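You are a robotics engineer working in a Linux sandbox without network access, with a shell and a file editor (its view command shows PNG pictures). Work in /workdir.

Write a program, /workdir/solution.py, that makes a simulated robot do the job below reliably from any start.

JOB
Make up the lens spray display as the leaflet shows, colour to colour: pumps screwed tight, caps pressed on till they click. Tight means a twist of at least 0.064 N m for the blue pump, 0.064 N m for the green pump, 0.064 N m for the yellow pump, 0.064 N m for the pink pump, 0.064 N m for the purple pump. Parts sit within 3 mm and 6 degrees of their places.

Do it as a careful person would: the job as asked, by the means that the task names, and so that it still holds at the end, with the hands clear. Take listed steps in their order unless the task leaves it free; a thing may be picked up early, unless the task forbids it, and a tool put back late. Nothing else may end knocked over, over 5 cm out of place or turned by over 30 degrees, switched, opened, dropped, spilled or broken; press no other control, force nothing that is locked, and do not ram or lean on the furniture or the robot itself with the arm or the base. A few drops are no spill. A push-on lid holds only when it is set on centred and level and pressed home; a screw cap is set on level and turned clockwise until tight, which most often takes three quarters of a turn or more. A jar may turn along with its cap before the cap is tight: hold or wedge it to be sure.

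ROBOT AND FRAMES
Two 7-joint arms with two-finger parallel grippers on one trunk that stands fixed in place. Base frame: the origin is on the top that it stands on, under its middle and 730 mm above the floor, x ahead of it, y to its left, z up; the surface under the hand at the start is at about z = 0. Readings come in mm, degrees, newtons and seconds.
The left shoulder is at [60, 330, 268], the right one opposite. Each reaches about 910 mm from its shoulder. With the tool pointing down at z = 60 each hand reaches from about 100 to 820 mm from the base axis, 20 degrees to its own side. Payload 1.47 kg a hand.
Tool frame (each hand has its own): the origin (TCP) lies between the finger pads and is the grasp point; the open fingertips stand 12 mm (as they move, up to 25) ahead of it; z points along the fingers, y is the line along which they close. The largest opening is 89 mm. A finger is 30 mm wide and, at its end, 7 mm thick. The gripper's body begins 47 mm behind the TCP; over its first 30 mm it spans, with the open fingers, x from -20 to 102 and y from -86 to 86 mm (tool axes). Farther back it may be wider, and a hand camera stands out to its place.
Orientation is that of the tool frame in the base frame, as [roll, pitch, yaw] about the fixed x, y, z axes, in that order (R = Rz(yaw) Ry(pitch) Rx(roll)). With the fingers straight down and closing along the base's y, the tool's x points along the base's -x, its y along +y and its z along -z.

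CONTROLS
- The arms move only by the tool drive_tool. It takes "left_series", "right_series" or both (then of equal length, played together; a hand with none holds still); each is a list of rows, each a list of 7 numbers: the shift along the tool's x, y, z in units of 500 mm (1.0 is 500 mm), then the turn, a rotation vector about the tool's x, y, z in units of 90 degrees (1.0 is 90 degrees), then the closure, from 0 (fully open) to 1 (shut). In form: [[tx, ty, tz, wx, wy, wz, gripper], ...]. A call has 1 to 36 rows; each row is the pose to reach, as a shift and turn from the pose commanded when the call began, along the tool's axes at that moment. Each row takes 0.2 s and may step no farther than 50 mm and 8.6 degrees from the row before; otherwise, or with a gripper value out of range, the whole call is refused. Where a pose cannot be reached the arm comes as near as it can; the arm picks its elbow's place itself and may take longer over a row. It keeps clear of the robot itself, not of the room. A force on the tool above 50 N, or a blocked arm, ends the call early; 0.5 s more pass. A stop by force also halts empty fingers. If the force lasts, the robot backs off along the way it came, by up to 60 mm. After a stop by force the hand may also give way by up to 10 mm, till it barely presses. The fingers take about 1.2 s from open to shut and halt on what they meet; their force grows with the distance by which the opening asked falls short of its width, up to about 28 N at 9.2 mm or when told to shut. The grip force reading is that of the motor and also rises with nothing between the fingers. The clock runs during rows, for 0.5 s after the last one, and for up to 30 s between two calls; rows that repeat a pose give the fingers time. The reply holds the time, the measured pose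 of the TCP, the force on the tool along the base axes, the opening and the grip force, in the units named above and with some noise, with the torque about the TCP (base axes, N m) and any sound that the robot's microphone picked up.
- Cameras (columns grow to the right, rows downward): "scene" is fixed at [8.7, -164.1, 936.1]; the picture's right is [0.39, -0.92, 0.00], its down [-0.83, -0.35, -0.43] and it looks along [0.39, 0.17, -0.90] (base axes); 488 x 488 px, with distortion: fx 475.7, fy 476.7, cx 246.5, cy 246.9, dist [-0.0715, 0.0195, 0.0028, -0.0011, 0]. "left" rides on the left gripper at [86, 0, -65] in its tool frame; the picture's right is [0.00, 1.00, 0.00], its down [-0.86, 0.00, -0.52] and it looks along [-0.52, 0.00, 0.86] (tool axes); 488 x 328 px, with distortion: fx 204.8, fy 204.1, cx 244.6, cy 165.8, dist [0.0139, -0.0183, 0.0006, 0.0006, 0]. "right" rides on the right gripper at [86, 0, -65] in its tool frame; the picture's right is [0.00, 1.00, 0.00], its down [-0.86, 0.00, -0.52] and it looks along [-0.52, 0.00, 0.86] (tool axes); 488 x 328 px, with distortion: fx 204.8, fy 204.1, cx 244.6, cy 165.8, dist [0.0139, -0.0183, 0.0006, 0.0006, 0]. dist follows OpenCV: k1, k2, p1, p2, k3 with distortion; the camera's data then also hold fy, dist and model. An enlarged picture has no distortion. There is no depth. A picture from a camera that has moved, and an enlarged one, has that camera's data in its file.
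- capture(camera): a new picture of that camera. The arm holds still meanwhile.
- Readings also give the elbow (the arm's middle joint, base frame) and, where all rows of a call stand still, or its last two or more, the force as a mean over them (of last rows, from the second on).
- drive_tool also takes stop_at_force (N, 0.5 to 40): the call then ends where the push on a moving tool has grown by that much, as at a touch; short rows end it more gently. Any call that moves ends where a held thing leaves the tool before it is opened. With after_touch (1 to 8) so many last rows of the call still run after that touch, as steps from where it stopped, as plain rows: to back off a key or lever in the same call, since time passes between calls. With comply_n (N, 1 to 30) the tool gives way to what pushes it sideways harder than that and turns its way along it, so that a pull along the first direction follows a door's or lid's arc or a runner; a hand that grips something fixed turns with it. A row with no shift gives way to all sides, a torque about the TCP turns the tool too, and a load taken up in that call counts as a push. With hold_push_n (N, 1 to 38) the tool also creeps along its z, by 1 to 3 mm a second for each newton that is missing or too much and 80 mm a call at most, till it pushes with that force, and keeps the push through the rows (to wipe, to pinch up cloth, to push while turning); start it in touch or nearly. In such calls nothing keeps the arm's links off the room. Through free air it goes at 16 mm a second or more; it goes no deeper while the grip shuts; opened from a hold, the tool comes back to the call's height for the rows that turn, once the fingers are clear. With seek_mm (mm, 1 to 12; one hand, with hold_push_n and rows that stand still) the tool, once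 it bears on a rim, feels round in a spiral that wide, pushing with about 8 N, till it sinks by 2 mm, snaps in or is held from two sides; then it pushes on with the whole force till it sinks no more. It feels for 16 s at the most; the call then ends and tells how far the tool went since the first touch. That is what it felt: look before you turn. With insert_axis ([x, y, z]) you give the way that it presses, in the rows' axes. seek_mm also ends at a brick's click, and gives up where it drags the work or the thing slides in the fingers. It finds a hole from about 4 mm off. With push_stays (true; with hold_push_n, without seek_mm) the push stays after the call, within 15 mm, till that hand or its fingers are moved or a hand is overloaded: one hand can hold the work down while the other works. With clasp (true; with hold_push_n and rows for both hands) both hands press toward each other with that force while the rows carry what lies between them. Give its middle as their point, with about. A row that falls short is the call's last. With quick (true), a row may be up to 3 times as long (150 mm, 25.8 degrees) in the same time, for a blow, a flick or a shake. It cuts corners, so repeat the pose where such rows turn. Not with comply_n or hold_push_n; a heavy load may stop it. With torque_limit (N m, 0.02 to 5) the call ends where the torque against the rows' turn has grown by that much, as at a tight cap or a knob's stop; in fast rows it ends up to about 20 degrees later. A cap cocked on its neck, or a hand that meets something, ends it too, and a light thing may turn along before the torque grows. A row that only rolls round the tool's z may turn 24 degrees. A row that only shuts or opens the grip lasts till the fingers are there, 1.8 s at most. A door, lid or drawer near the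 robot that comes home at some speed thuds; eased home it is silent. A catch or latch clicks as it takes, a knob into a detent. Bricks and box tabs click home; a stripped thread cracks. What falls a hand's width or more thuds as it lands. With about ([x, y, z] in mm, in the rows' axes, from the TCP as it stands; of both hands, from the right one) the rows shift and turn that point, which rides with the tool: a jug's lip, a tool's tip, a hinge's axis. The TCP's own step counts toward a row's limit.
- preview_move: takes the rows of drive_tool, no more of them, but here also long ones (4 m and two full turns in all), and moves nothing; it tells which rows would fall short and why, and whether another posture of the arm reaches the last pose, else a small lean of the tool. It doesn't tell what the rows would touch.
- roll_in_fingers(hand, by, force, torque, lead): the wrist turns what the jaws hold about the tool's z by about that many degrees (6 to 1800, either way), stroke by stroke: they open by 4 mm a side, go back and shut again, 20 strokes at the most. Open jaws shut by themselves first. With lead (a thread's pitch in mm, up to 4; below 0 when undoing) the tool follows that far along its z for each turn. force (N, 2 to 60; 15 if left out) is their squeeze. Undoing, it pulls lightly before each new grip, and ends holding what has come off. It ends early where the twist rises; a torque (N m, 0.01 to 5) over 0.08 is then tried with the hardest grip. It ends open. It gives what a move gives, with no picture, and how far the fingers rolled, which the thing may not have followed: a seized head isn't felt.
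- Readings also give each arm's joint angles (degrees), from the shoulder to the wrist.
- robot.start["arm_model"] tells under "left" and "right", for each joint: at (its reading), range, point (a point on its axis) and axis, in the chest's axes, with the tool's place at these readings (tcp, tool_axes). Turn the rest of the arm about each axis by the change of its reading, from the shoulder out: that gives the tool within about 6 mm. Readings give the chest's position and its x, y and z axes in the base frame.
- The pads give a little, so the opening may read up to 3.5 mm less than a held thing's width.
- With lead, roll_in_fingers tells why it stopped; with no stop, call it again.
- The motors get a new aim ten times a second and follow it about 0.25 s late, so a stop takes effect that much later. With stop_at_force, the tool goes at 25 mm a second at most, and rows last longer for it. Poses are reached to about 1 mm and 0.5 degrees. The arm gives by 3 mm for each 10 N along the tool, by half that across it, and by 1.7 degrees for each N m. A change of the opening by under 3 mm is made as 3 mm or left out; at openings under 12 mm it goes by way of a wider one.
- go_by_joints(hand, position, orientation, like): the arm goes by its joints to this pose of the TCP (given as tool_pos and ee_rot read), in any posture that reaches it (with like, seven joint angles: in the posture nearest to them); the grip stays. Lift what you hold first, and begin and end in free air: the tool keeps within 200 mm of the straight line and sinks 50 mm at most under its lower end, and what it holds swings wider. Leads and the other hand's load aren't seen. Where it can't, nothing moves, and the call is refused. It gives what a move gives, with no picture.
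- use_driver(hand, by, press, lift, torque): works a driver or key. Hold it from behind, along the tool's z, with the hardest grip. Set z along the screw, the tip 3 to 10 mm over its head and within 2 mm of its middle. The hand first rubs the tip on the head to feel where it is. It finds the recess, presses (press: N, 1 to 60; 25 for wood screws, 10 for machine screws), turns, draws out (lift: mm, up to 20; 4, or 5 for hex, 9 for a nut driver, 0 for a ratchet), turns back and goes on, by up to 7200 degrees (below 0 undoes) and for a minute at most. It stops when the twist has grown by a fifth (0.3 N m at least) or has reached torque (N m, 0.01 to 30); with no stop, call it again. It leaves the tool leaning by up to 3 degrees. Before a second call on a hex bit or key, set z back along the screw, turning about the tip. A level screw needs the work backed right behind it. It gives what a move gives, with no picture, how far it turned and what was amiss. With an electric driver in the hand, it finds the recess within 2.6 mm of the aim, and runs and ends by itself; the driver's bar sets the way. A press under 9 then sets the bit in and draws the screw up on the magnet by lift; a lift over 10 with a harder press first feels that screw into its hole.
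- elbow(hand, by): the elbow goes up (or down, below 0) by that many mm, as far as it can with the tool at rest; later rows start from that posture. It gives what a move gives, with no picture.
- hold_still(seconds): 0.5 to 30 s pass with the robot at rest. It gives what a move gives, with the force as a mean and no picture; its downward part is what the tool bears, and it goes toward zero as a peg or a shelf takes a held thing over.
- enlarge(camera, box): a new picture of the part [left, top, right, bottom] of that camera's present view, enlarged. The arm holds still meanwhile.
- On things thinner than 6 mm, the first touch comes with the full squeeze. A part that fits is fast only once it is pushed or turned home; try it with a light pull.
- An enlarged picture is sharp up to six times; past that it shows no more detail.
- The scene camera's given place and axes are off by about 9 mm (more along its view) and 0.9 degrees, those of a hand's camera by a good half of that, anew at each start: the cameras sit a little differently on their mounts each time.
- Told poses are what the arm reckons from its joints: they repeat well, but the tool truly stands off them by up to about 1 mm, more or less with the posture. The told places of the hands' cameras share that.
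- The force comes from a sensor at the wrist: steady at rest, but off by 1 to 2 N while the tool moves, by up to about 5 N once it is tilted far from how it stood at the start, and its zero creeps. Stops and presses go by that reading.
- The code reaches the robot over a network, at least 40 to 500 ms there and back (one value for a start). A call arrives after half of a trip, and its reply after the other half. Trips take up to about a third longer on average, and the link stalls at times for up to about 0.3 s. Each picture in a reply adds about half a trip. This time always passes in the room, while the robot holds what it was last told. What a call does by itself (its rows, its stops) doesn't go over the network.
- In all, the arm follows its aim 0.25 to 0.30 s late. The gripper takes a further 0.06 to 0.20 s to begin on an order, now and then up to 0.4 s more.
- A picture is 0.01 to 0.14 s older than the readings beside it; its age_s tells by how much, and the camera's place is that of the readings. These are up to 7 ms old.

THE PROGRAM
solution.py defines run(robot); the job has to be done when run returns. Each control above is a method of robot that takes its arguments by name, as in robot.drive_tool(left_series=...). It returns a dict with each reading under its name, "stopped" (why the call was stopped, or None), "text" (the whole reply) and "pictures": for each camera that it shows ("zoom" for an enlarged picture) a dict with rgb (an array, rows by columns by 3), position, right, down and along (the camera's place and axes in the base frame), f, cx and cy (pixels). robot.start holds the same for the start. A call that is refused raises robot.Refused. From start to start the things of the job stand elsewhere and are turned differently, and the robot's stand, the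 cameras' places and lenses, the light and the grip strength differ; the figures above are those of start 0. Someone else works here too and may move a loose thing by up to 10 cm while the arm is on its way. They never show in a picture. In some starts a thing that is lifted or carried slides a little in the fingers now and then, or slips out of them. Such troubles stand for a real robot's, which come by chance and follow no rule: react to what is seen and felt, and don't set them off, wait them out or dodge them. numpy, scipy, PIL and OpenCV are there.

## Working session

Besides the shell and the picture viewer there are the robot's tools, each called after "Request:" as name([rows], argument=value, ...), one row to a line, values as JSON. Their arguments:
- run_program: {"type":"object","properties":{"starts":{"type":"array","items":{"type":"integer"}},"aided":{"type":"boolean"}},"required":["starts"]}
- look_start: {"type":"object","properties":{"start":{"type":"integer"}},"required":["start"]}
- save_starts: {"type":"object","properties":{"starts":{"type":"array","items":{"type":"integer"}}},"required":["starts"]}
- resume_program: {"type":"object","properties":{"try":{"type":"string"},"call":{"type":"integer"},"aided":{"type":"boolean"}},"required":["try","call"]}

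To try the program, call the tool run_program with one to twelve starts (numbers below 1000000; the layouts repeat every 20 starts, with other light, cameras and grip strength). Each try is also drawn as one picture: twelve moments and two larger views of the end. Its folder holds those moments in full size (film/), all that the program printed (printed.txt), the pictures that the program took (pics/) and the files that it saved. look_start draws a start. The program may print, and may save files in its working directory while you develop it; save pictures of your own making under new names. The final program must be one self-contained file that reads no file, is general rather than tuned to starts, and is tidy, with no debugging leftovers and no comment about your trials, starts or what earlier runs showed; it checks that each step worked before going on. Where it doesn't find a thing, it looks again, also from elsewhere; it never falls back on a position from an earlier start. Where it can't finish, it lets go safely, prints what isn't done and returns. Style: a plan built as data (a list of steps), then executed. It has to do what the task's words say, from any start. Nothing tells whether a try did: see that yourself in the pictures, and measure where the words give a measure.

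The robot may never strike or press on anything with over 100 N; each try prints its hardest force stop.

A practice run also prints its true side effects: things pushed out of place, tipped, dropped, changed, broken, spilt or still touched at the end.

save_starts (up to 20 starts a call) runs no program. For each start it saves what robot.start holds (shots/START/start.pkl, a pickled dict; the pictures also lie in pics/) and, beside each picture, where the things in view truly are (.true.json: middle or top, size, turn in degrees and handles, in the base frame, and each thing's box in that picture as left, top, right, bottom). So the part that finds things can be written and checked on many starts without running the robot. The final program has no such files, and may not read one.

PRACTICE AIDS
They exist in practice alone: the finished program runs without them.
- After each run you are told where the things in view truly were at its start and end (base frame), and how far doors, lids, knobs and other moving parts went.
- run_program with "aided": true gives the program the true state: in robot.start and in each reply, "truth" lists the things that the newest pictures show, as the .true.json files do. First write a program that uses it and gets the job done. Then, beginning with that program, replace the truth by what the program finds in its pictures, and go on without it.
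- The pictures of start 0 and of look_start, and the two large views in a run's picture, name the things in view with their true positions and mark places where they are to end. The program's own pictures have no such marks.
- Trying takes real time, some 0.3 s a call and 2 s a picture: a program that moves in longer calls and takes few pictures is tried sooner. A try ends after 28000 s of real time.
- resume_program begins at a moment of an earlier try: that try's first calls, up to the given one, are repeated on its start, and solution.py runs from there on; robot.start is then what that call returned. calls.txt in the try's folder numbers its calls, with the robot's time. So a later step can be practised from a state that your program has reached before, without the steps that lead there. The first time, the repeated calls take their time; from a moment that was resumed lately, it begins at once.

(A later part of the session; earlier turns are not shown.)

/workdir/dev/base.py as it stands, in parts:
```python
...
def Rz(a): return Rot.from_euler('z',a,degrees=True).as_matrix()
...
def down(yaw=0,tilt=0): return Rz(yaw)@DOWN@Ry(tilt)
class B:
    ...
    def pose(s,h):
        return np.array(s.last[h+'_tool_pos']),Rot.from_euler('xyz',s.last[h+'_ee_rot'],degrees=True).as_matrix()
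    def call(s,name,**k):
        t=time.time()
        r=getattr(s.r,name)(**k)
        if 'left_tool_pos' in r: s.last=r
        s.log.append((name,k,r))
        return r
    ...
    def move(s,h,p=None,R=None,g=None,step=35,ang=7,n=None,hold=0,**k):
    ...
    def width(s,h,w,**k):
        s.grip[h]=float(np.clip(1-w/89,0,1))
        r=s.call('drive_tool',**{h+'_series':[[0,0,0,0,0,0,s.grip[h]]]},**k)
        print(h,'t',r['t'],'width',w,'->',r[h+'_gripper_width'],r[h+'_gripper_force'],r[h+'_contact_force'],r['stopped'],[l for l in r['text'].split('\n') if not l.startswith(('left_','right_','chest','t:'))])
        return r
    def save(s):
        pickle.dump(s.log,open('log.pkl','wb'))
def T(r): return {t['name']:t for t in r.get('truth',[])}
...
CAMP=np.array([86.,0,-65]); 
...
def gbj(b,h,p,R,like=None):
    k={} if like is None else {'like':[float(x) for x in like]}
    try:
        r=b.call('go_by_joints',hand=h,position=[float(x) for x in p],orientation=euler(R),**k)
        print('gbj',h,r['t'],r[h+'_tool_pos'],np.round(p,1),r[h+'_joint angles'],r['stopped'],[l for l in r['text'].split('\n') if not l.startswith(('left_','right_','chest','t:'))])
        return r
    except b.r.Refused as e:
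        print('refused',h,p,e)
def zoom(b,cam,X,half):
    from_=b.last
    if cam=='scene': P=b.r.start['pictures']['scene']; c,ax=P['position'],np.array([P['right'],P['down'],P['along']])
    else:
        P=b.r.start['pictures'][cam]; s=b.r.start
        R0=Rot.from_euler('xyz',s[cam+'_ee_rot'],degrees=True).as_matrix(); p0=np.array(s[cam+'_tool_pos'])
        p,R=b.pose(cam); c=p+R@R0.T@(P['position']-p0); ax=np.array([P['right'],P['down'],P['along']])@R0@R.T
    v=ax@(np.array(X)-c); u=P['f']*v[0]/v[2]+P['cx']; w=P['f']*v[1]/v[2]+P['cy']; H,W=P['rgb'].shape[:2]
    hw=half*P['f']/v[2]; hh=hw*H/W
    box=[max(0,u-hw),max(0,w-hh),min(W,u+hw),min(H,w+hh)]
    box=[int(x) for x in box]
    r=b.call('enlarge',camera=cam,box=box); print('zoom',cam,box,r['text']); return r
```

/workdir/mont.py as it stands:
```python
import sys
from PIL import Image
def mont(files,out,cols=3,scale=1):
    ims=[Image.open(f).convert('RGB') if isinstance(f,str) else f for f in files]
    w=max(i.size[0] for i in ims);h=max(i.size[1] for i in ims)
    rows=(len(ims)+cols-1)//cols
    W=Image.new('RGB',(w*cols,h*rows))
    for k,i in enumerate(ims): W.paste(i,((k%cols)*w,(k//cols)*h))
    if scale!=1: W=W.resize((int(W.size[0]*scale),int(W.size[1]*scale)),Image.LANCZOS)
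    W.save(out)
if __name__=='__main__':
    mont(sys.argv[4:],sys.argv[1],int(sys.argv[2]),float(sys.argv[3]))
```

View /workdir/pics/a.png

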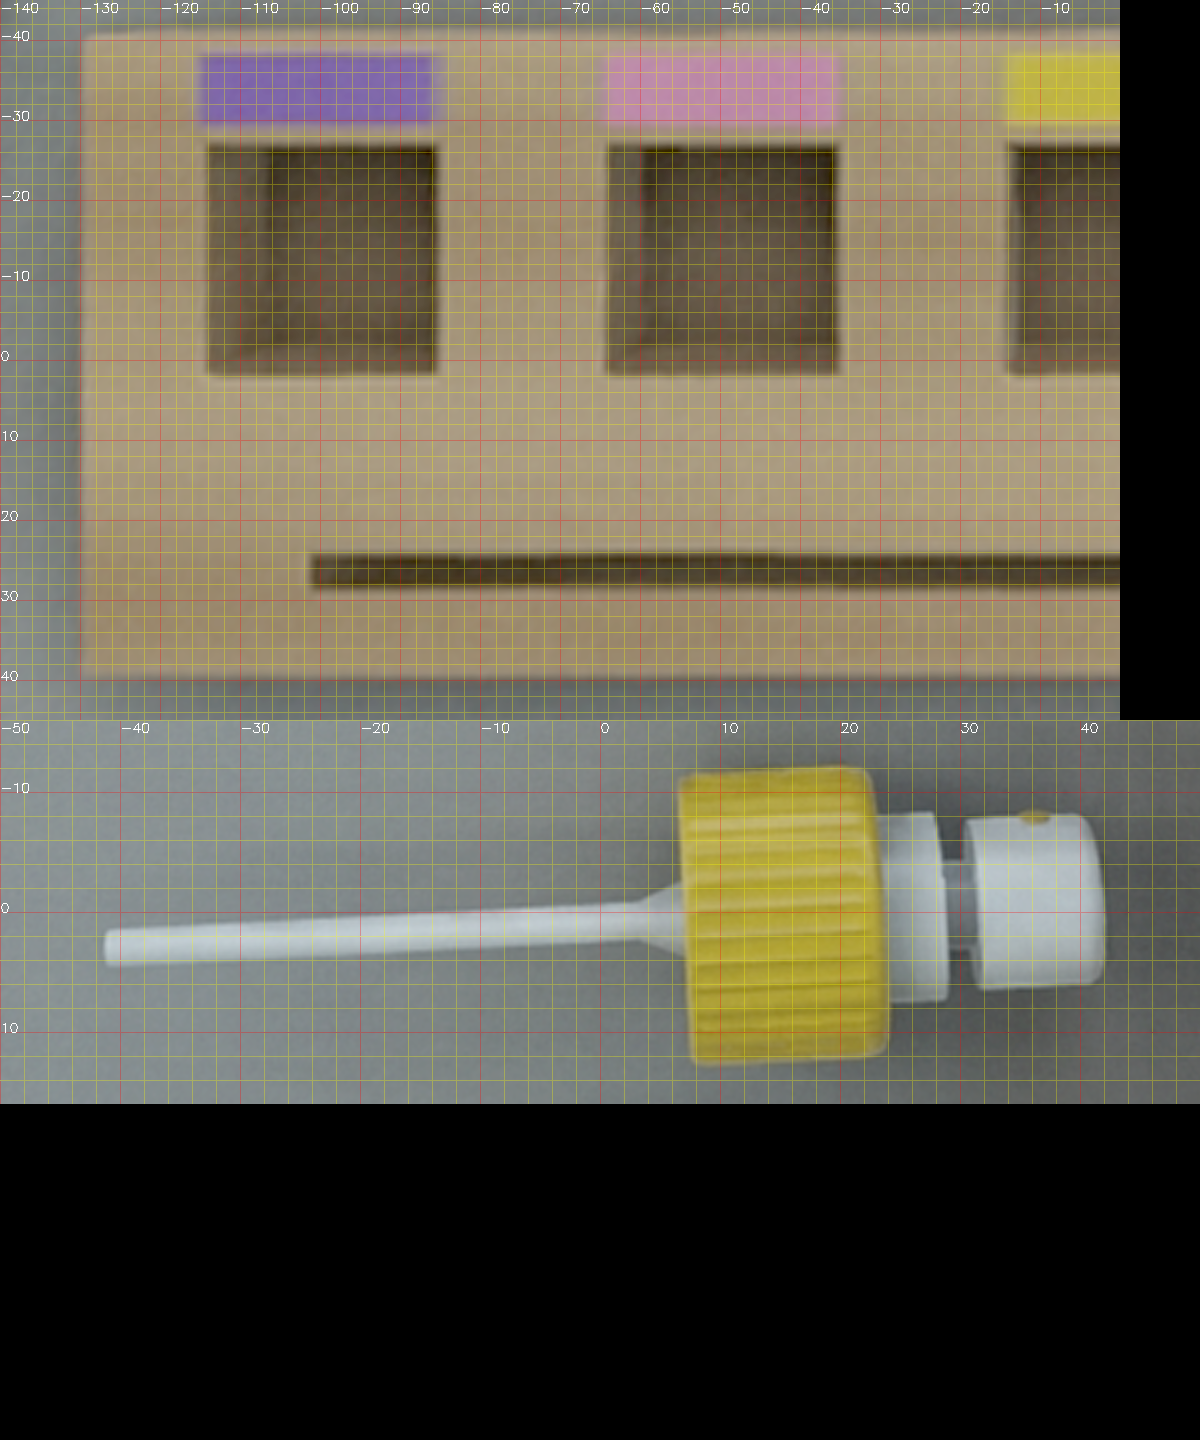

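```bash
cd /workdir; cat > dev/e1.py <<'E'
def show(b,*names):
    r=b.call('capture',camera='scene'); t=T(r)
    for n in names: print('   ',t.get(n))
    return t
def run(robot):
    b=B(robot); t=T(robot.start); h='left'
    gbj(b,'right',[300,-380,350],down(0))
    X=np.array(t['yellow bottle']['centre']); R=down(-76)
    gbj(b,h,[X[0],X[1],200],R)
    b.width(h,50)
    b.move(h,[X[0],X[1],66],R,hold=1)
    zoom(b,h,X+[0,0,15],60)
    b.width(h,0)
    b.move(h,[X[0],X[1],150],R)
    p,_=b.pose(h); zoom(b,h,p-[0,0,25],60)
    P=np.array([317.5,-30,0]);R=down(-90)
    b.move(h,P+[0,0,150],R)
    b.move(h,P+[0,0,100],R,hold=1)
    zoom(b,h,P+[0,0,45],60)
    b.move(h,P+[0,0,60],R,stop_at_force=5)
    b.call('hold_still',seconds=0.5); print(b.last['left_contact_force'],b.last['left_tool_pos'])
    show(b,'yellow bottle','counter block')
    b.width(h,45)
    b.move(h,P+[0,0,200],R)
    t=show(b,'yellow bottle','counter block','green pump')
    h='right'
    gbj(b,'left',[300,380,350],down(0))
    # pump
    X=np.array(t['green pump']['centre']); ya=t['green pump']['yaw']; print(ya)
    gbj(b,h,[X[0]+20,X[1],200],down(0))
    zoom(b,h,X,62)
    b.save()
E
cat dev/base.py dev/e1.py > solution.py
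```

```text
(no output)
```

Request:
run_program(starts=[2], aided=true)

```text
start 2: the program ran to its end; ended at 33 s after 20 calls; force stops 0; side effects: none; picture: runs/006_start2/film.png
truly, at the start (base frame, mm): counter block middle [330.0, -30.0, 14.0], turned -90.0 degrees; blue bottle middle [401.0, 178.0, 39.0], turned 44.0 degrees; green bottle middle [108.0, 142.0, 39.0], turned -178.0 degrees; yellow bottle middle [348.0, 221.0, 39.0], turned -76.0 degrees; pink bottle middle [445.0, 262.0, 39.0], turned 110.0 degrees; purple bottle middle [246.0, 195.0, 39.0], turned -147.0 degrees; header card middle [330.0, -253.0, 83.0], turned 0.0 degrees; blue pump middle [156.0, 211.0, 12.0], turned -24.0 degrees; blue cap middle [436.0, -311.0, 12.0], turned 51.0 degrees; green pump middle [171.0, -241.0, 12.0], turned 77.0 degrees; green cap middle [281.0, -195.0, 12.0], turned 25.0 degrees; yellow pump middle [234.0, -15.0, 12.0], turned 3.0 degrees; yellow cap middle [243.0, 59.0, 12.0], turned -6.0 degrees; pink pump middle [410.0, 94.0, 12.0], turned -69.0 degrees; pink cap middle [154.0, -59.0, 12.0], turned 90.0 degrees; purple pump middle [106.0, -30.0, 12.0], turned -89.0 degrees
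truly, at the end (base frame, mm): counter block middle [330.0, -30.0, 14.0], turned -90.0 degrees; blue bottle middle [401.0, 178.0, 39.0], turned 44.0 degrees; yellow bottle middle [318.0, -30.0, 47.0], turned -90.0 degrees; pink bottle middle [445.0, 262.0, 39.0], turned 110.0 degrees; header card middle [330.0, -253.0, 83.0], turned 0.0 degrees; blue pump middle [156.0, 211.0, 12.0], turned -24.0 degrees; blue cap middle [436.0, -311.0, 12.0], turned 51.0 degrees; green pump middle [171.0, -241.0, 12.0], turned 77.0 degrees; green cap middle [281.0, -195.0, 12.0], turned 25.0 degrees; yellow pump middle [234.0, -15.0, 12.0], turned 3.0 degrees; yellow cap middle [243.0, 59.0, 12.0], turned -6.0 degrees; pink pump middle [410.0, 94.0, 12.0], turned -69.0 degrees; pink cap middle [154.0, -59.0, 12.0], turned 90.0 degrees; purple pump middle [106.0, -30.0, 12.0], turned -89.0 degrees; card holder middle [330.0, -255.0, 10.0], turned 0.0 degrees; black temple middle [473.0, 425.0, 74.0], turned -90.0 degrees
left joints allow a turn about the tool's z of: [350.0, 0.0]"]
zoom left [144, 144, 345, 279] 2.42 times; it has an f, cx and cy of its own
left t 18.0 -> [318.7 -30.7 150.9] err [ 1.2 -0.7  0.9] [-0.   0.  -0.2] w 28.0 gf 25.8 F [0.0, -0.3, 0.1] M [0.04, 0.0, 0.0] None ["left joints allow a turn about the tool's z of: [310.0, -20.0]"]
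left t 19.5 -> [317.4 -28.9 100.2] err [-0.1  1.1  0.2] [-0.   0.  -0.2] w 28.0 gf 26.0 F [0.0, 0.0, -0.3] M [0.01, 0.01, 0.0] None ["left joints allow a turn about the tool's z of: [310.0, -10.0]"]
zoom left [162, 127, 327, 238] 2.95 times; it has an f, cx and cy of its own
left t 22.3 -> [317.6 -29.3  74.3] err [ 0.1  0.7 14.3] [ 0.1 -0.3  0.3] w 28.0 gf 26.0 F [-0.8, 0.4, 1.2] M [0.04, 0.0, 0.01] stopped in row 2 (left hand): the force on the tool changed by as much as was asked; the commanded pose now lies on the row's line, as far along as the tool got ["left joints allow a turn about the tool's z of: [310.0, 0.0]", "stopped in row 2 (left hand): the force on the tool changed by as much as was asked; the commanded pose now lies on the row's line, as far along as the tool got"]
[-0.5, 0.6, 0.4] [317.7, -29.4, 74.3]
    {'name': 'yellow bottle', 'centre': [318.0, -30.0, 47.0], 'size': [28.0, 28.0, 77.0], 'yaw': -90.0, 'tilt': 0, 'foot_top_z': [8.0, 85.0]}
    {'name': 'counter block', 'centre': [330.0, -30.0, 14.0], 'size': [260.0, 80.0, 28.0], 'yaw': -90.0, 'tilt': 0, 'foot_top_z': [0.0, 28.0]}
left t 25.6 width 45 -> 45.1 0.0 [-0.5, 0.4, 0.1] None ["left joints allow a turn about the tool's z of: [310.0, 0.0]"]
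left t 27.4 -> [317.2 -29.7 200.4] err [-0.3  0.3  0.4] [-0.3  0.1 -0.2] w 45.1 gf 0.1 F [0.0, 0.1, -0.1] M [-0.01, 0.0, 0.0] None ["left joints allow a turn about the tool's z of: [310.0, -50.0]"]
    {'name': 'yellow bottle', 'centre': [318.0, -30.0, 47.0], 'size': [28.0, 28.0, 77.0], 'yaw': -90.0, 'tilt': 0, 'foot_top_z': [8.0, 85.0]}
    {'name': 'counter block', 'centre': [330.0, -30.0, 14.0], 'size': [260.0, 80.0, 28.0], 'yaw': -90.0, 'tilt': 0, 'foot_top_z': [0.0, 28.0]}
    {'name': 'green pump', 'centre': [171.0, -241.0, 12.0], 'size': [23.0, 23.0, 82.0], 'yaw': 77.0, 'tilt': 90, 'foot_top_z': [0.0, 23.0]}
gbj left 30.0 [299.5, 380.2, 349.8] [300 380 350] [-71.7, -59.5, 30.4, 132.0, 26.6, 102.1, 131.0] None []
77.0
gbj right 31.9 [191.0, -240.7, 199.9] [ 191. -241.  200.] [58.5, -76.8, -17.4, 168.1, -17.1, 88.2, -125.0] None []
zoom right [193, 70, 295, 139] 4.74 times; it has an f, cx and cy of its own
```

```bash
cd /workdir; d=$(ls -d runs/* | tail -1); sed 's/\["[a-z]* joints allow.*//' $d/printed.txt; python3 mont.py pics/a.png 3 1 $(ls $d/pics/*.png | tail -n +4 | head -20)
```

```text
gbj right 1.5 [299.9, -380.2, 349.2] [ 300 -380  350] [58.6, -65.2, -33.2, 131.1, -31.2, 107.0, -147.0] None []
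gbj left 7.1 [347.9, 221.4, 199.6] [348. 221. 200.] [-52.4, -65.6, 56.4, 145.7, 49.6, 86.5, 79.6] None []
left t 8.7 width 50 -> 50.1 0.0 [0.1, 0.1, 0.2] None 
left t 10.6 -> [346.9 220.5  66.3] err [-1.1 -0.5  0.3] [0.1 0.2 0.1] w 50.1 gf 0.0 F [-0.1, 0.3, 0.3] M [-0.05, -0.01, 0.0] None 
zoom left [136, 153, 357, 302] 2.19 times; it has an f, cx and cy of its own
left t 13.3 width 0 -> 28.0 26.1 [-0.1, 0.1, 0.4] None 
left t 14.8 -> [348.2 220.9 149.6] err [ 0.2 -0.1 -0.4] [ 0.1  0.2 -0. ] w 28.0 gf 25.4 F [0.2, -0.1, -0.2] M [0.03, 0.03, 0.0] None 
zoom left [144, 144, 345, 279] 2.42 times; it has an f, cx and cy of its own
left t 18.0 -> [318.7 -30.7 150.9] err [ 1.2 -0.7  0.9] [-0.   0.  -0.2] w 28.0 gf 25.8 F [0.0, -0.3, 0.1] M [0.04, 0.0, 0.0] None 
left t 19.5 -> [317.4 -28.9 100.2] err [-0.1  1.1  0.2] [-0.   0.  -0.2] w 28.0 gf 26.0 F [0.0, 0.0, -0.3] M [0.01, 0.01, 0.0] None 
zoom left [162, 127, 327, 238] 2.95 times; it has an f, cx and cy of its own
left t 22.3 -> [317.6 -29.3  74.3] err [ 0.1  0.7 14.3] [ 0.1 -0.3  0.3] w 28.0 gf 26.0 F [-0.8, 0.4, 1.2] M [0.04, 0.0, 0.01] stopped in row 2 (left hand): the force on the tool changed by as much as was asked; the commanded pose now lies on the row's line, as far along as the tool got 
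[-0.5, 0.6, 0.4] [317.7, -29.4, 74.3]
    {'name': 'yellow bottle', 'centre': [318.0, -30.0, 47.0], 'size': [28.0, 28.0, 77.0], 'yaw': -90.0, 'tilt': 0, 'foot_top_z': [8.0, 85.0]}
    {'name': 'counter block', 'centre': [330.0, -30.0, 14.0], 'size': [260.0, 80.0, 28.0], 'yaw': -90.0, 'tilt': 0, 'foot_top_z': [0.0, 28.0]}
left t 25.6 width 45 -> 45.1 0.0 [-0.5, 0.4, 0.1] None 
left t 27.4 -> [317.2 -29.7 200.4] err [-0.3  0.3  0.4] [-0.3  0.1 -0.2] w 45.1 gf 0.1 F [0.0, 0.1, -0.1] M [-0.01, 0.0, 0.0] None 
    {'name': 'yellow bottle', 'centre': [318.0, -30.0, 47.0], 'size': [28.0, 28.0, 77.0], 'yaw': -90.0, 'tilt': 0, 'foot_top_z': [8.0, 85.0]}
    {'name': 'counter block', 'centre': [330.0, -30.0, 14.0], 'size': [260.0, 80.0, 28.0], 'yaw': -90.0, 'tilt': 0, 'foot_top_z': [0.0, 28.0]}
    {'name': 'green pump', 'centre': [171.0, -241.0, 12.0], 'size': [23.0, 23.0, 82.0], 'yaw': 77.0, 'tilt': 90, 'foot_top_z': [0.0, 23.0]}
gbj left 30.0 [299.5, 380.2, 349.8] [300 380 350] [-71.7, -59.5, 30.4, 132.0, 26.6, 102.1, 131.0] None []
77.0
gbj right 31.9 [191.0, -240.7, 199.9] [ 191. -241.  200.] [58.5, -76.8, -17.4, 168.1, -17.1, 88.2, -125.0] None []
zoom right [193, 70, 295, 139] 4.74 times; it has an f, cx and cy of its own
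```

View /workdir/pics/a.png

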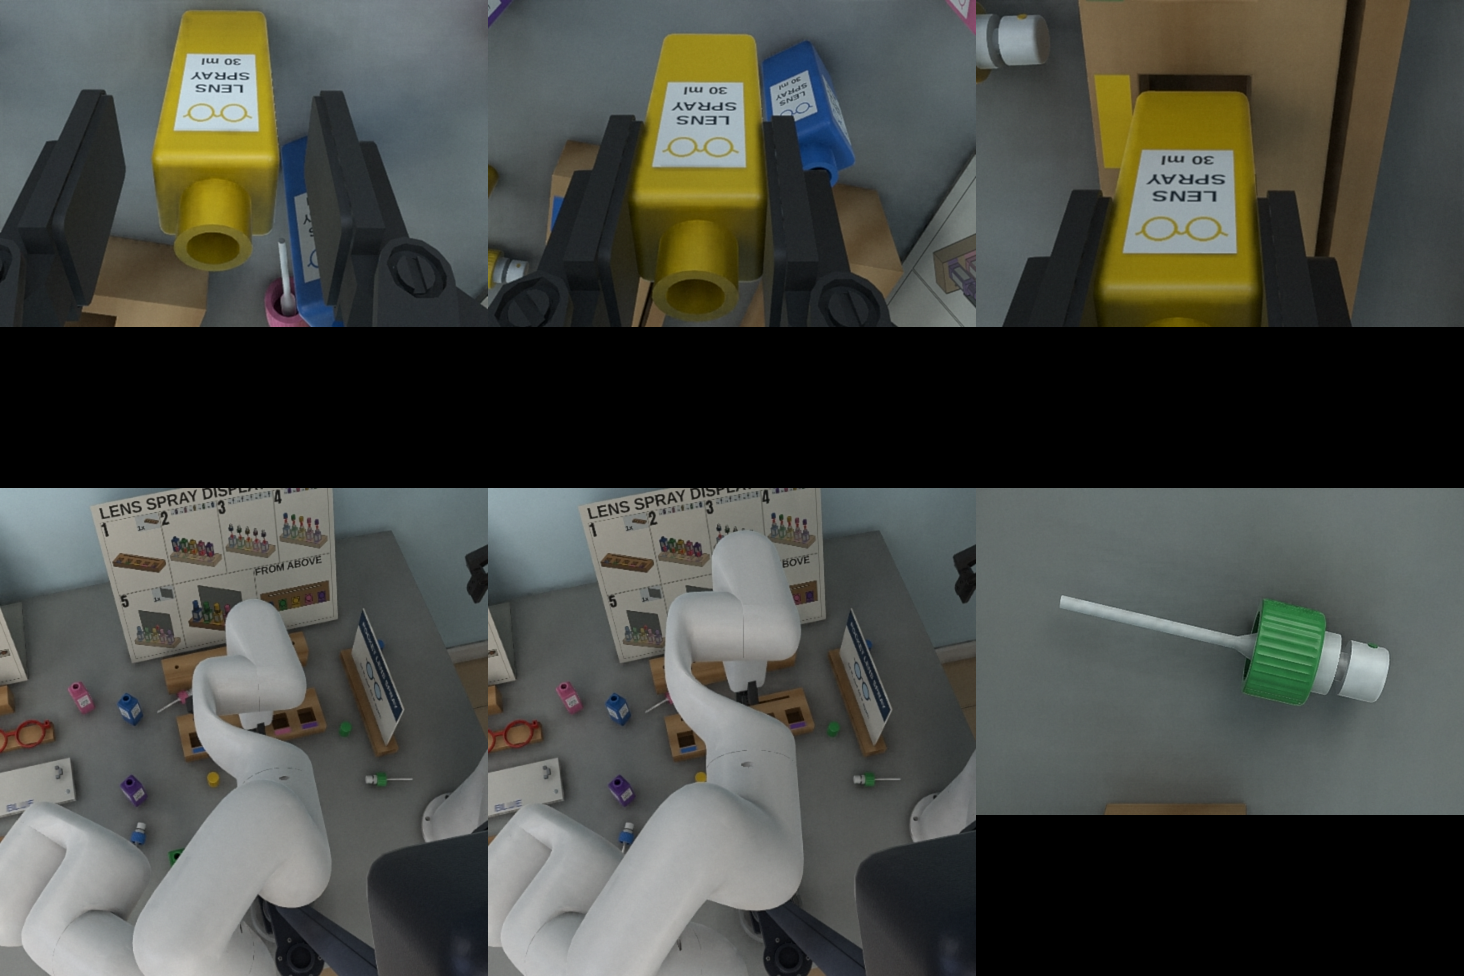

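```bash
cd /workdir; cat >> dev/base.py <<'E'
def show(b,*names):
    r=b.call('capture',camera='scene'); t=T(r)
    for n in names: print('   ',t.get(n))
    return t
def fine(b,h,p,R):
    for i in range(3):
        b.move(h,p,R,hold=1)
        if np.linalg.norm(b.pose(h)[0]-p)<.35: break
def say(r,h):
    print('  =>',r['t'],r[h+'_tool_pos'],r[h+'_ee_rot'],r[h+'_gripper_width'],r[h+'_gripper_force'],r[h+'_contact_force'],r[h+'_moment'],r[h+'_joint angles'][6],r['stopped'],[l for l in r['text'].split('\n') if not l.startswith(('left_','right_','chest','t:'))])
E
cat > dev/e1.py <<'E'
def run(robot):
    b=B(robot); h='right'
    ax=Rz(77)@[1.,0,0]; G=np.array([171,-241,11.7])+ax*(15.25+5)+[.3,.7,0]
    th=50; R=down(77,th); g=np.array([-8,0,25-6.5])
    p=G-R@g
    gbj(b,h,p+[0,0,130],R)
    b.width(h,40)
    b.move(h,p+[0,0,30],R)
    fine(b,h,p,R)
    zoom(b,h,G,60)
    b.width(h,0)
    b.move(h,p+[0,0,200],R)
    zoom(b,h,G+[0,0,200]-ax*20,60)
    R=down(0,th-90); N=np.array([318.3,-29.3,85])
    p=N+[0,0,13]-R@g
    gbj(b,h,p+[0,0,90],R)
    fine(b,h,p+[0,0,56],R)
    zoom(b,h,N+[0,0,30],70)
    b.move(h,p+[0,0,5],R,stop_at_force=3)
    zoom(b,h,N+[0,0,10],50)
    b.move(h,p+[0,0,-10],R,stop_at_force=3,step=3)
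    zoom(b,h,N+[0,0,10],50)
    show(b,'green pump','yellow bottle')
    b.width(h,34)
    zoom(b,h,N+[0,0,10],50)
    show(b,'green pump','yellow bottle')
    p,_=b.pose(h)
    b.move(h,p+[-20,0,50],R)
    gbj(b,h,N+[0,0,100],down(0))
    zoom(b,h,N+[0,0,10],50)
    b.save()
E
cat dev/base.py dev/e1.py > solution.py
```

```text
(no output)
```

Request:
resume_program(try="runs/006_start2", call=19, aided=true)

```text
start 2: the program crashed; ended at 46 s after 6 calls; force stops 0; side effects: none; picture: runs/007_start2/film.png
truly, at the start (base frame, mm): counter block middle [330.0, -30.0, 14.0], turned -90.0 degrees; blue bottle middle [401.0, 178.0, 39.0], turned 44.0 degrees; green bottle middle [108.0, 142.0, 39.0], turned -178.0 degrees; yellow bottle middle [348.0, 221.0, 39.0], turned -76.0 degrees; pink bottle middle [445.0, 262.0, 39.0], turned 110.0 degrees; purple bottle middle [246.0, 195.0, 39.0], turned -147.0 degrees; header card middle [330.0, -253.0, 83.0], turned 0.0 degrees; blue pump middle [156.0, 211.0, 12.0], turned -24.0 degrees; blue cap middle [436.0, -311.0, 12.0], turned 51.0 degrees; green pump middle [171.0, -241.0, 12.0], turned 77.0 degrees; green cap middle [281.0, -195.0, 12.0], turned 25.0 degrees; yellow pump middle [234.0, -15.0, 12.0], turned 3.0 degrees; yellow cap middle [243.0, 59.0, 12.0], turned -6.0 degrees; pink pump middle [410.0, 94.0, 12.0], turned -69.0 degrees; pink cap middle [154.0, -59.0, 12.0], turned 90.0 degrees; purple pump middle [106.0, -30.0, 12.0], turned -89.0 degrees
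truly, at the end (base frame, mm): counter block middle [330.0, -30.0, 14.0], turned -90.0 degrees; blue bottle middle [401.0, 178.0, 39.0], turned 44.0 degrees; yellow bottle middle [318.0, -30.0, 47.0], turned -90.0 degrees; pink bottle middle [445.0, 262.0, 39.0], turned 110.0 degrees; header card middle [330.0, -253.0, 83.0], turned 0.0 degrees; blue pump middle [156.0, 211.0, 12.0], turned -24.0 degrees; blue cap middle [436.0, -311.0, 12.0], turned 51.0 degrees; green pump middle [171.0, -241.0, 12.0], turned 77.0 degrees; green cap middle [281.0, -195.0, 12.0], turned 25.0 degrees; yellow pump middle [234.0, -15.0, 12.0], turned 3.0 degrees; yellow cap middle [243.0, 59.0, 12.0], turned -6.0 degrees; pink pump middle [410.0, 94.0, 12.0], turned -69.0 degrees; pink cap middle [154.0, -59.0, 12.0], turned 90.0 degrees; purple pump middle [106.0, -30.0, 12.0], turned -89.0 degrees; card holder middle [330.0, -255.0, 10.0], turned 0.0 degrees; pump holder middle [455.0, -30.0, 28.0], turned -90.0 degrees
gbj right 37.8 [178.1, -211.6, 159.8] [ 177.9 -211.8  159.7] [-21.2, -61.5, 78.8, 145.1, 21.0, 98.8, 121.0] None []
right t 39.7 width 40 -> 40.0 0.1 [-0.2, 0.2, 0.3] None ["right joints allow a turn about the tool's z of: [30.0, -340.0]"]
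right t 41.5 -> [ 177.2 -211.5   59.4] err [-0.69  0.27 -0.32] [-0.05  0.4  -0.13] w 40.0 gf 0.1 F [-0.2, -0.1, 0.2] M [0.04, -0.03, 0.02] None ["right joints allow a turn about the tool's z of: [0.0, -340.0]"]
right t 42.8 -> [ 179.1 -211.7   30. ] err [1.21 0.07 0.28] [-0.01 -0.3   0.52] w 40.0 gf 0.0 F [-0.2, 0.2, 0.4] M [0.03, -0.03, 0.02] None ["right joints allow a turn about the tool's z of: [0.0, -340.0]"]
right t 44.1 -> [ 177.9 -211.4   29.9] err [0.01 0.37 0.18] [ 0.03 -0.4  -0.19] w 40.0 gf 0.1 F [-0.2, 0.0, 0.1] M [0.03, -0.02, 0.01] None ["right joints allow a turn about the tool's z of: [0.0, -340.0]"]
right t 45.5 -> [ 177.9 -212.2   29.9] err [ 0.01 -0.43  0.18] [ 0.03  0.1  -0.19] w 40.0 gf 0.0 F [-0.3, -0.2, 0.1] M [0.05, -0.03, 0.02] None ["right joints allow a turn about the tool's z of: [0.0, -340.0]"]
Traceback (most recent call last):
  File "solution.py", line 90, in run
    zoom(b,h,G,60)
    ~~~~^^^^^^^^^^
  File "solution.py", line 63, in zoom
    P=b.r.start['pictures'][cam]; s=b.r.start
      ~~~~~~~~~~~~~~~~~~~~~^^^^^
KeyError: 'right'
```

```bash
cd /workdir; cat > last.sh <<'E'
d=$(ls -d runs/* | tail -1); echo $d; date; sed "s/\"[a-z]* joints allow[^\"]*\",\? \?//" $d/printed.txt | cut -c1-${1:-330} | grep -v '^zoom'; python3 mont.py pics/a.png 3 ${2:-1} $(ls $d/pics/*.png | grep -v /000_ | grep -v scene| head -20)
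E
bash last.sh
```

```text
runs/007_start2
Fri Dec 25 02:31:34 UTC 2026
gbj right 37.8 [178.1, -211.6, 159.8] [ 177.9 -211.8  159.7] [-21.2, -61.5, 78.8, 145.1, 21.0, 98.8, 121.0] None []
right t 39.7 width 40 -> 40.0 0.1 [-0.2, 0.2, 0.3] None []
right t 41.5 -> [ 177.2 -211.5   59.4] err [-0.69  0.27 -0.32] [-0.05  0.4  -0.13] w 40.0 gf 0.1 F [-0.2, -0.1, 0.2] M [0.04, -0.03, 0.02] None []
right t 42.8 -> [ 179.1 -211.7   30. ] err [1.21 0.07 0.28] [-0.01 -0.3   0.52] w 40.0 gf 0.0 F [-0.2, 0.2, 0.4] M [0.03, -0.03, 0.02] None []
right t 44.1 -> [ 177.9 -211.4   29.9] err [0.01 0.37 0.18] [ 0.03 -0.4  -0.19] w 40.0 gf 0.1 F [-0.2, 0.0, 0.1] M [0.03, -0.02, 0.01] None []
right t 45.5 -> [ 177.9 -212.2   29.9] err [ 0.01 -0.43  0.18] [ 0.03  0.1  -0.19] w 40.0 gf 0.0 F [-0.3, -0.2, 0.1] M [0.05, -0.03, 0.02] None []
Traceback (most recent call last):
  File "solution.py", line 90, in run
    zoom(b,h,G,60)
    ~~~~^^^^^^^^^^
  File "solution.py", line 63, in zoom
    P=b.r.start['pictures'][cam]; s=b.r.start
      ~~~~~~~~~~~~~~~~~~~~~^^^^^
KeyError: 'right'ls: cannot access 'runs/007_start2/pics/*.png': No such file or directory
Traceback (most recent call last):
  File "/workdir/mont.py", line 12, in <module>
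    mont(sys.argv[4:],sys.argv[1],int(sys.argv[2]),float(sys.argv[3]))
    ~~~~^^^^^^^^^^^^^^^^^^^^^^^^^^^^^^^^^^^^^^^^^^^^^^^^^^^^^^^^^^^^^^
  File "/workdir/mont.py", line 5, in mont
    w=max(i.size[0] for i in ims);h=max(i.size[1] for i in ims)
ValueError: max() iterable argument is empty
```

View /workdir/pics/a.png

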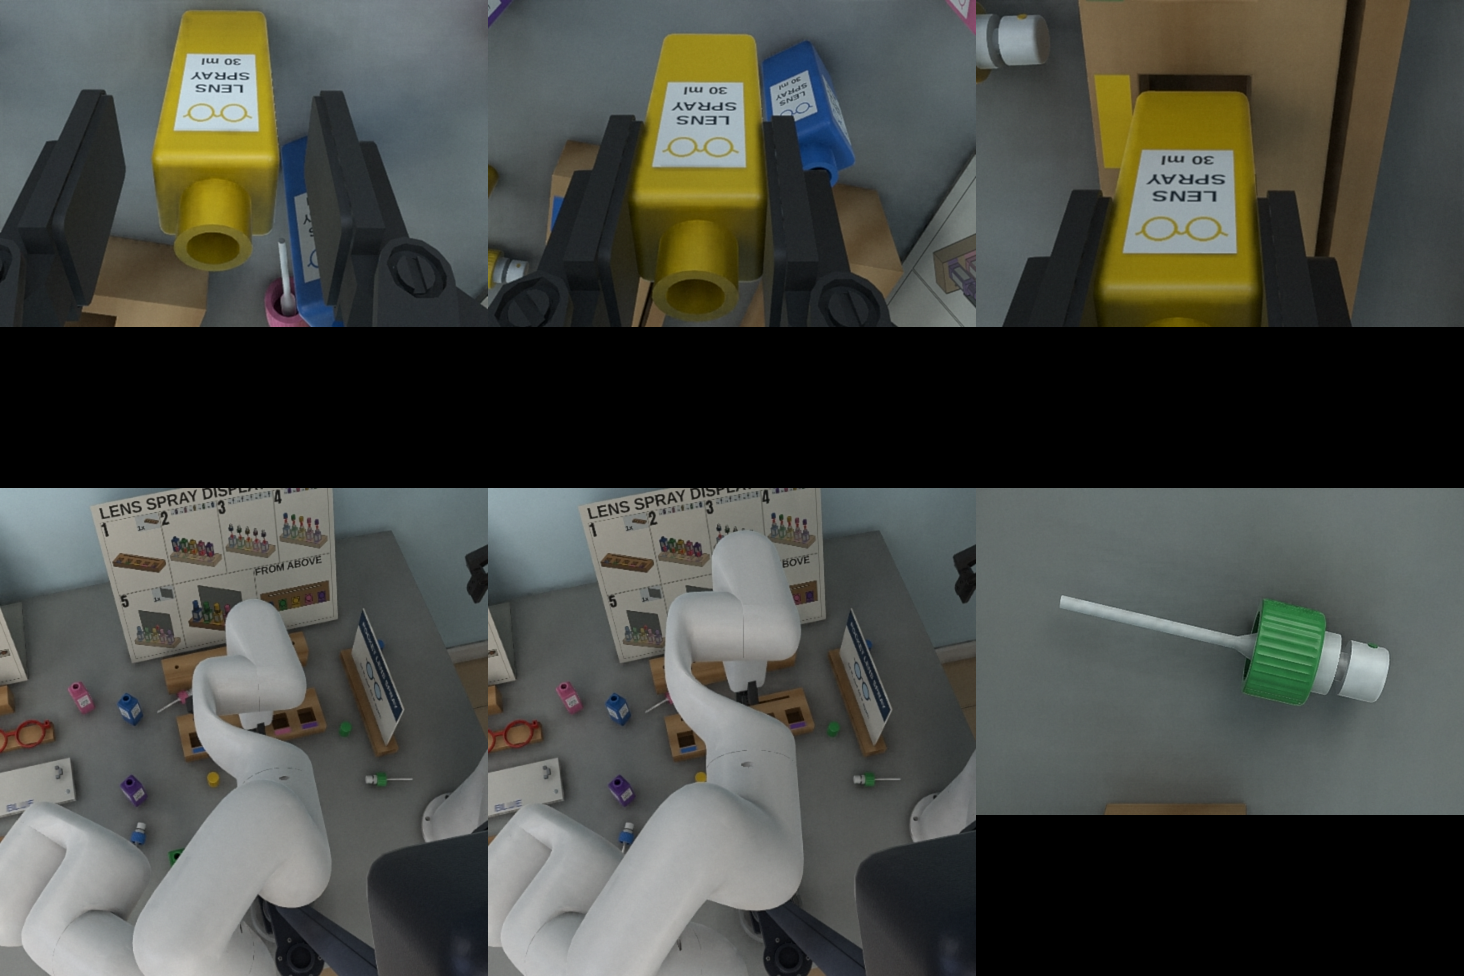

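```bash
cd /workdir; python3 - <<'E'
s=open('dev/base.py').read()
a=s.index("def zoom(");b=s.index("    v=ax@")
s=s[:a]+'''def zoom(b,cam,X,half):
    p,R=b.pose(cam); c=p+R@CAMP; ax=np.array([[0,1,0],[-.856,0,-.517],[-.517,0,.856]])@R.T
    P={'f':204.8,'cx':244.,'cy':164.,'rgb':np.zeros((328,488))}
'''+s[b:]
open('dev/base.py','w').write(s)
E
cat dev/base.py dev/e1.py > solution.py
```

```text
(no output)
```

Request:
resume_program(try="runs/006_start2", call=19, aided=true)

```text
start 2: the program ran to its end; ended at 73 s after 26 calls; force stops 0; side effects: none; picture: runs/008_start2/film.png
truly, at the start (base frame, mm): counter block middle [330.0, -30.0, 14.0], turned -90.0 degrees; blue bottle middle [401.0, 178.0, 39.0], turned 44.0 degrees; green bottle middle [108.0, 142.0, 39.0], turned -178.0 degrees; yellow bottle middle [348.0, 221.0, 39.0], turned -76.0 degrees; pink bottle middle [445.0, 262.0, 39.0], turned 110.0 degrees; purple bottle middle [246.0, 195.0, 39.0], turned -147.0 degrees; header card middle [330.0, -253.0, 83.0], turned 0.0 degrees; blue pump middle [156.0, 211.0, 12.0], turned -24.0 degrees; blue cap middle [436.0, -311.0, 12.0], turned 51.0 degrees; green pump middle [171.0, -241.0, 12.0], turned 77.0 degrees; green cap middle [281.0, -195.0, 12.0], turned 25.0 degrees; yellow pump middle [234.0, -15.0, 12.0], turned 3.0 degrees; yellow cap middle [243.0, 59.0, 12.0], turned -6.0 degrees; pink pump middle [410.0, 94.0, 12.0], turned -69.0 degrees; pink cap middle [154.0, -59.0, 12.0], turned 90.0 degrees; purple pump middle [106.0, -30.0, 12.0], turned -89.0 degrees
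truly, at the end (base frame, mm): counter block middle [330.0, -30.0, 14.0], turned -90.0 degrees; blue bottle middle [401.0, 178.0, 39.0], turned 44.0 degrees; yellow bottle middle [318.0, -30.0, 47.0], turned -90.0 degrees; pink bottle middle [445.0, 262.0, 39.0], turned 110.0 degrees; purple bottle middle [246.0, 195.0, 39.0], turned -147.0 degrees; header card middle [330.0, -253.0, 83.0], turned 0.0 degrees; blue pump middle [156.0, 211.0, 12.0], turned -24.0 degrees; blue cap middle [436.0, -311.0, 12.0], turned 51.0 degrees; green pump middle [366.0, -98.0, 39.0], turned 21.0 degrees; green cap middle [281.0, -195.0, 12.0], turned 25.0 degrees; yellow pump middle [234.0, -15.0, 12.0], turned 3.0 degrees; yellow cap middle [243.0, 59.0, 12.0], turned -6.0 degrees; pink pump middle [410.0, 94.0, 12.0], turned -69.0 degrees; pink cap middle [154.0, -59.0, 12.0], turned 90.0 degrees; purple pump middle [106.0, -30.0, 12.0], turned -89.0 degrees; purple cap middle [164.0, 289.0, 12.0], turned 177.0 degrees
h, approached as far as the arm can: row 1 (row 1: joint 2, 7 at its end (1 is at the shoulder); short by 10.0 mm and 5.0 degrees)', "right joints allow a turn about the tool's z of: [0.0, -360.0]"]
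zoom right [190, 117, 370, 238] 2.70 times; it has an f, cx and cy of its own
right t 58.3 -> [286.8 -56.2 172. ] err [-13.48 -26.9   59.97] [  0.99  10.75 -12.12] w 22.7 gf 25.9 F [-0.5, -0.6, 0.4] M [0.08, -0.03, 0.03] None ['right hand out of reach, approached as far as the arm can: row 1 (row 1: joint 2, 7 at its end (1 is at the shoulder); short by 22.0 mm and 5.0 degrees)', "right joints allow a turn about the tool's z of: [0.0, -360.0]"]
zoom right [221, 116, 343, 198] 3.98 times; it has an f, cx and cy of its own
right t 60.1 -> [288.2 -55.6 170.5] err [-12.08 -26.3   73.47] [  0.79  10.09 -11.91] w 22.7 gf 26.2 F [-0.4, -0.2, 0.5] M [0.03, -0.01, 0.01] None ['right hand out of reach, approached as far as the arm can: row 2 (row 2: joint 2, 7 at its end (1 is at the shoulder); short by 4.0 mm and 1.0 degrees)', "right joints allow a turn about the tool's z of: [0.0, -360.0]"]
zoom right [220, 115, 343, 198] 3.94 times; it has an f, cx and cy of its own
    {'name': 'green pump', 'centre': [301.0, -57.0, 138.0], 'size': [23.0, 23.0, 82.0], 'yaw': -172.0, 'tilt': 13, 'foot_top_z': [95.0, 182.0]}
    {'name': 'yellow bottle', 'centre': [318.0, -30.0, 47.0], 'size': [28.0, 28.0, 77.0], 'yaw': -90.0, 'tilt': 0, 'foot_top_z': [8.0, 85.0]}
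right t 62.7 width 34 -> 33.9 0.0 [-0.4, -0.1, 0.4] None ["right joints allow a turn about the tool's z of: [0.0, -360.0]"]
zoom right [219, 115, 343, 198] 3.94 times; it has an f, cx and cy of its own
    {'name': 'green pump', 'centre': [366.0, -98.0, 39.0], 'size': [23.0, 23.0, 82.0], 'yaw': 21.0, 'tilt': 90, 'foot_top_z': [25.0, 53.0]}
    {'name': 'yellow bottle', 'centre': [318.0, -30.0, 47.0], 'size': [28.0, 28.0, 77.0], 'yaw': -90.0, 'tilt': 0, 'foot_top_z': [8.0, 85.0]}
right t 65.0 -> [288.3 -56.5 172.8] err [ 20.2  -1.  -47.6] [  0.69  10.1  -11.91] w 33.9 gf 0.1 F [-0.6, -0.3, 0.5] M [0.05, -0.04, 0.02] None ['right hand out of reach, approached as far as the arm can: row 1 (row 1: joint 2, 7 at its end (1 is at the shoulder); short by 16.0 mm and 5.0 degrees)', "right joints allow a turn about the tool's z of: [0.0, -360.0]"]
gbj right 72.1 [318.4, -29.2, 184.4] [318.3 -29.3 185. ] [30.1, -11.5, 18.6, 136.1, 4.5, 55.0, -134.4] None []
zoom right [186, 117, 302, 195] 4.18 times; it has an f, cx and cy of its own
```

```bash
cd /workdir; bash last.sh 260 | tail -n +8
```

```text
right t 45.5 -> [ 177.9 -212.2   29.9] err [ 0.01 -0.43  0.18] [ 0.03  0.1  -0.19] w 40.0 gf 0.0 F [-0.3, -0.2, 0.1] M [0.05, -0.03, 0.02] None []
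right t 47.7 width 0 -> 22.7 26.2 [-0.2, 0.1, 0.1] None []
right t 49.8 -> [ 176.9 -211.5  229.9] err [-0.99  0.27  0.18] [-0.07  0.   -0.19] w 22.7 gf 25.8 F [-0.2, 0.3, -0.2] M [-0.03, -0.03, 0.03] None []
refused right [300.28 -29.3  197.03] it found no way there; nothing moved
right t 54.5 -> [284.1 -56.6 172.1] err [-16.18 -27.3    9.07] [  1.4   10.88 -12.36] w 22.7 gf 25.5 F [-1.0, -0.5, 0.5] M [0.08, -0.09, 0.04] None ['right hand out of reach, approached as far as the arm can: row 15 (row 15: joint 2, 7 at its end (1 is at the 
right t 55.6 -> [284.8 -56.6 171.8] err [-15.48 -27.3    8.77] [  1.4   10.88 -12.36] w 22.7 gf 25.3 F [-0.7, -0.3, 0.5] M [0.04, -0.04, 0.02] None ['right hand out of reach, approached as far as the arm can: row 1 (row 1: joint 2, 7 at its end (1 is at the sh
right t 56.7 -> [286.  -55.8 173.4] err [-14.28 -26.5   10.37] [  0.89  10.76 -12.11] w 22.7 gf 26.0 F [-0.6, -0.5, 0.3] M [0.08, -0.05, 0.04] None ['right hand out of reach, approached as far as the arm can: row 1 (row 1: joint 2, 7 at its end (1 is at the sh
right t 58.3 -> [286.8 -56.2 172. ] err [-13.48 -26.9   59.97] [  0.99  10.75 -12.12] w 22.7 gf 25.9 F [-0.5, -0.6, 0.4] M [0.08, -0.03, 0.03] None ['right hand out of reach, approached as far as the arm can: row 1 (row 1: joint 2, 7 at its end (1 is at the sh
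right t 60.1 -> [288.2 -55.6 170.5] err [-12.08 -26.3   73.47] [  0.79  10.09 -11.91] w 22.7 gf 26.2 F [-0.4, -0.2, 0.5] M [0.03, -0.01, 0.01] None ['right hand out of reach, approached as far as the arm can: row 2 (row 2: joint 2, 7 at its end (1 is at the sh
    {'name': 'green pump', 'centre': [301.0, -57.0, 138.0], 'size': [23.0, 23.0, 82.0], 'yaw': -172.0, 'tilt': 13, 'foot_top_z': [95.0, 182.0]}
    {'name': 'yellow bottle', 'centre': [318.0, -30.0, 47.0], 'size': [28.0, 28.0, 77.0], 'yaw': -90.0, 'tilt': 0, 'foot_top_z': [8.0, 85.0]}
right t 62.7 width 34 -> 33.9 0.0 [-0.4, -0.1, 0.4] None []
    {'name': 'green pump', 'centre': [366.0, -98.0, 39.0], 'size': [23.0, 23.0, 82.0], 'yaw': 21.0, 'tilt': 90, 'foot_top_z': [25.0, 53.0]}
    {'name': 'yellow bottle', 'centre': [318.0, -30.0, 47.0], 'size': [28.0, 28.0, 77.0], 'yaw': -90.0, 'tilt': 0, 'foot_top_z': [8.0, 85.0]}
right t 65.0 -> [288.3 -56.5 172.8] err [ 20.2  -1.  -47.6] [  0.69  10.1  -11.91] w 33.9 gf 0.1 F [-0.6, -0.3, 0.5] M [0.05, -0.04, 0.02] None ['right hand out of reach, approached as far as the arm can: row 1 (row 1: joint 2, 7 at its end (1 is at the should
gbj right 72.1 [318.4, -29.2, 184.4] [318.3 -29.3 185. ] [30.1, -11.5, 18.6, 136.1, 4.5, 55.0, -134.4] None []
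```

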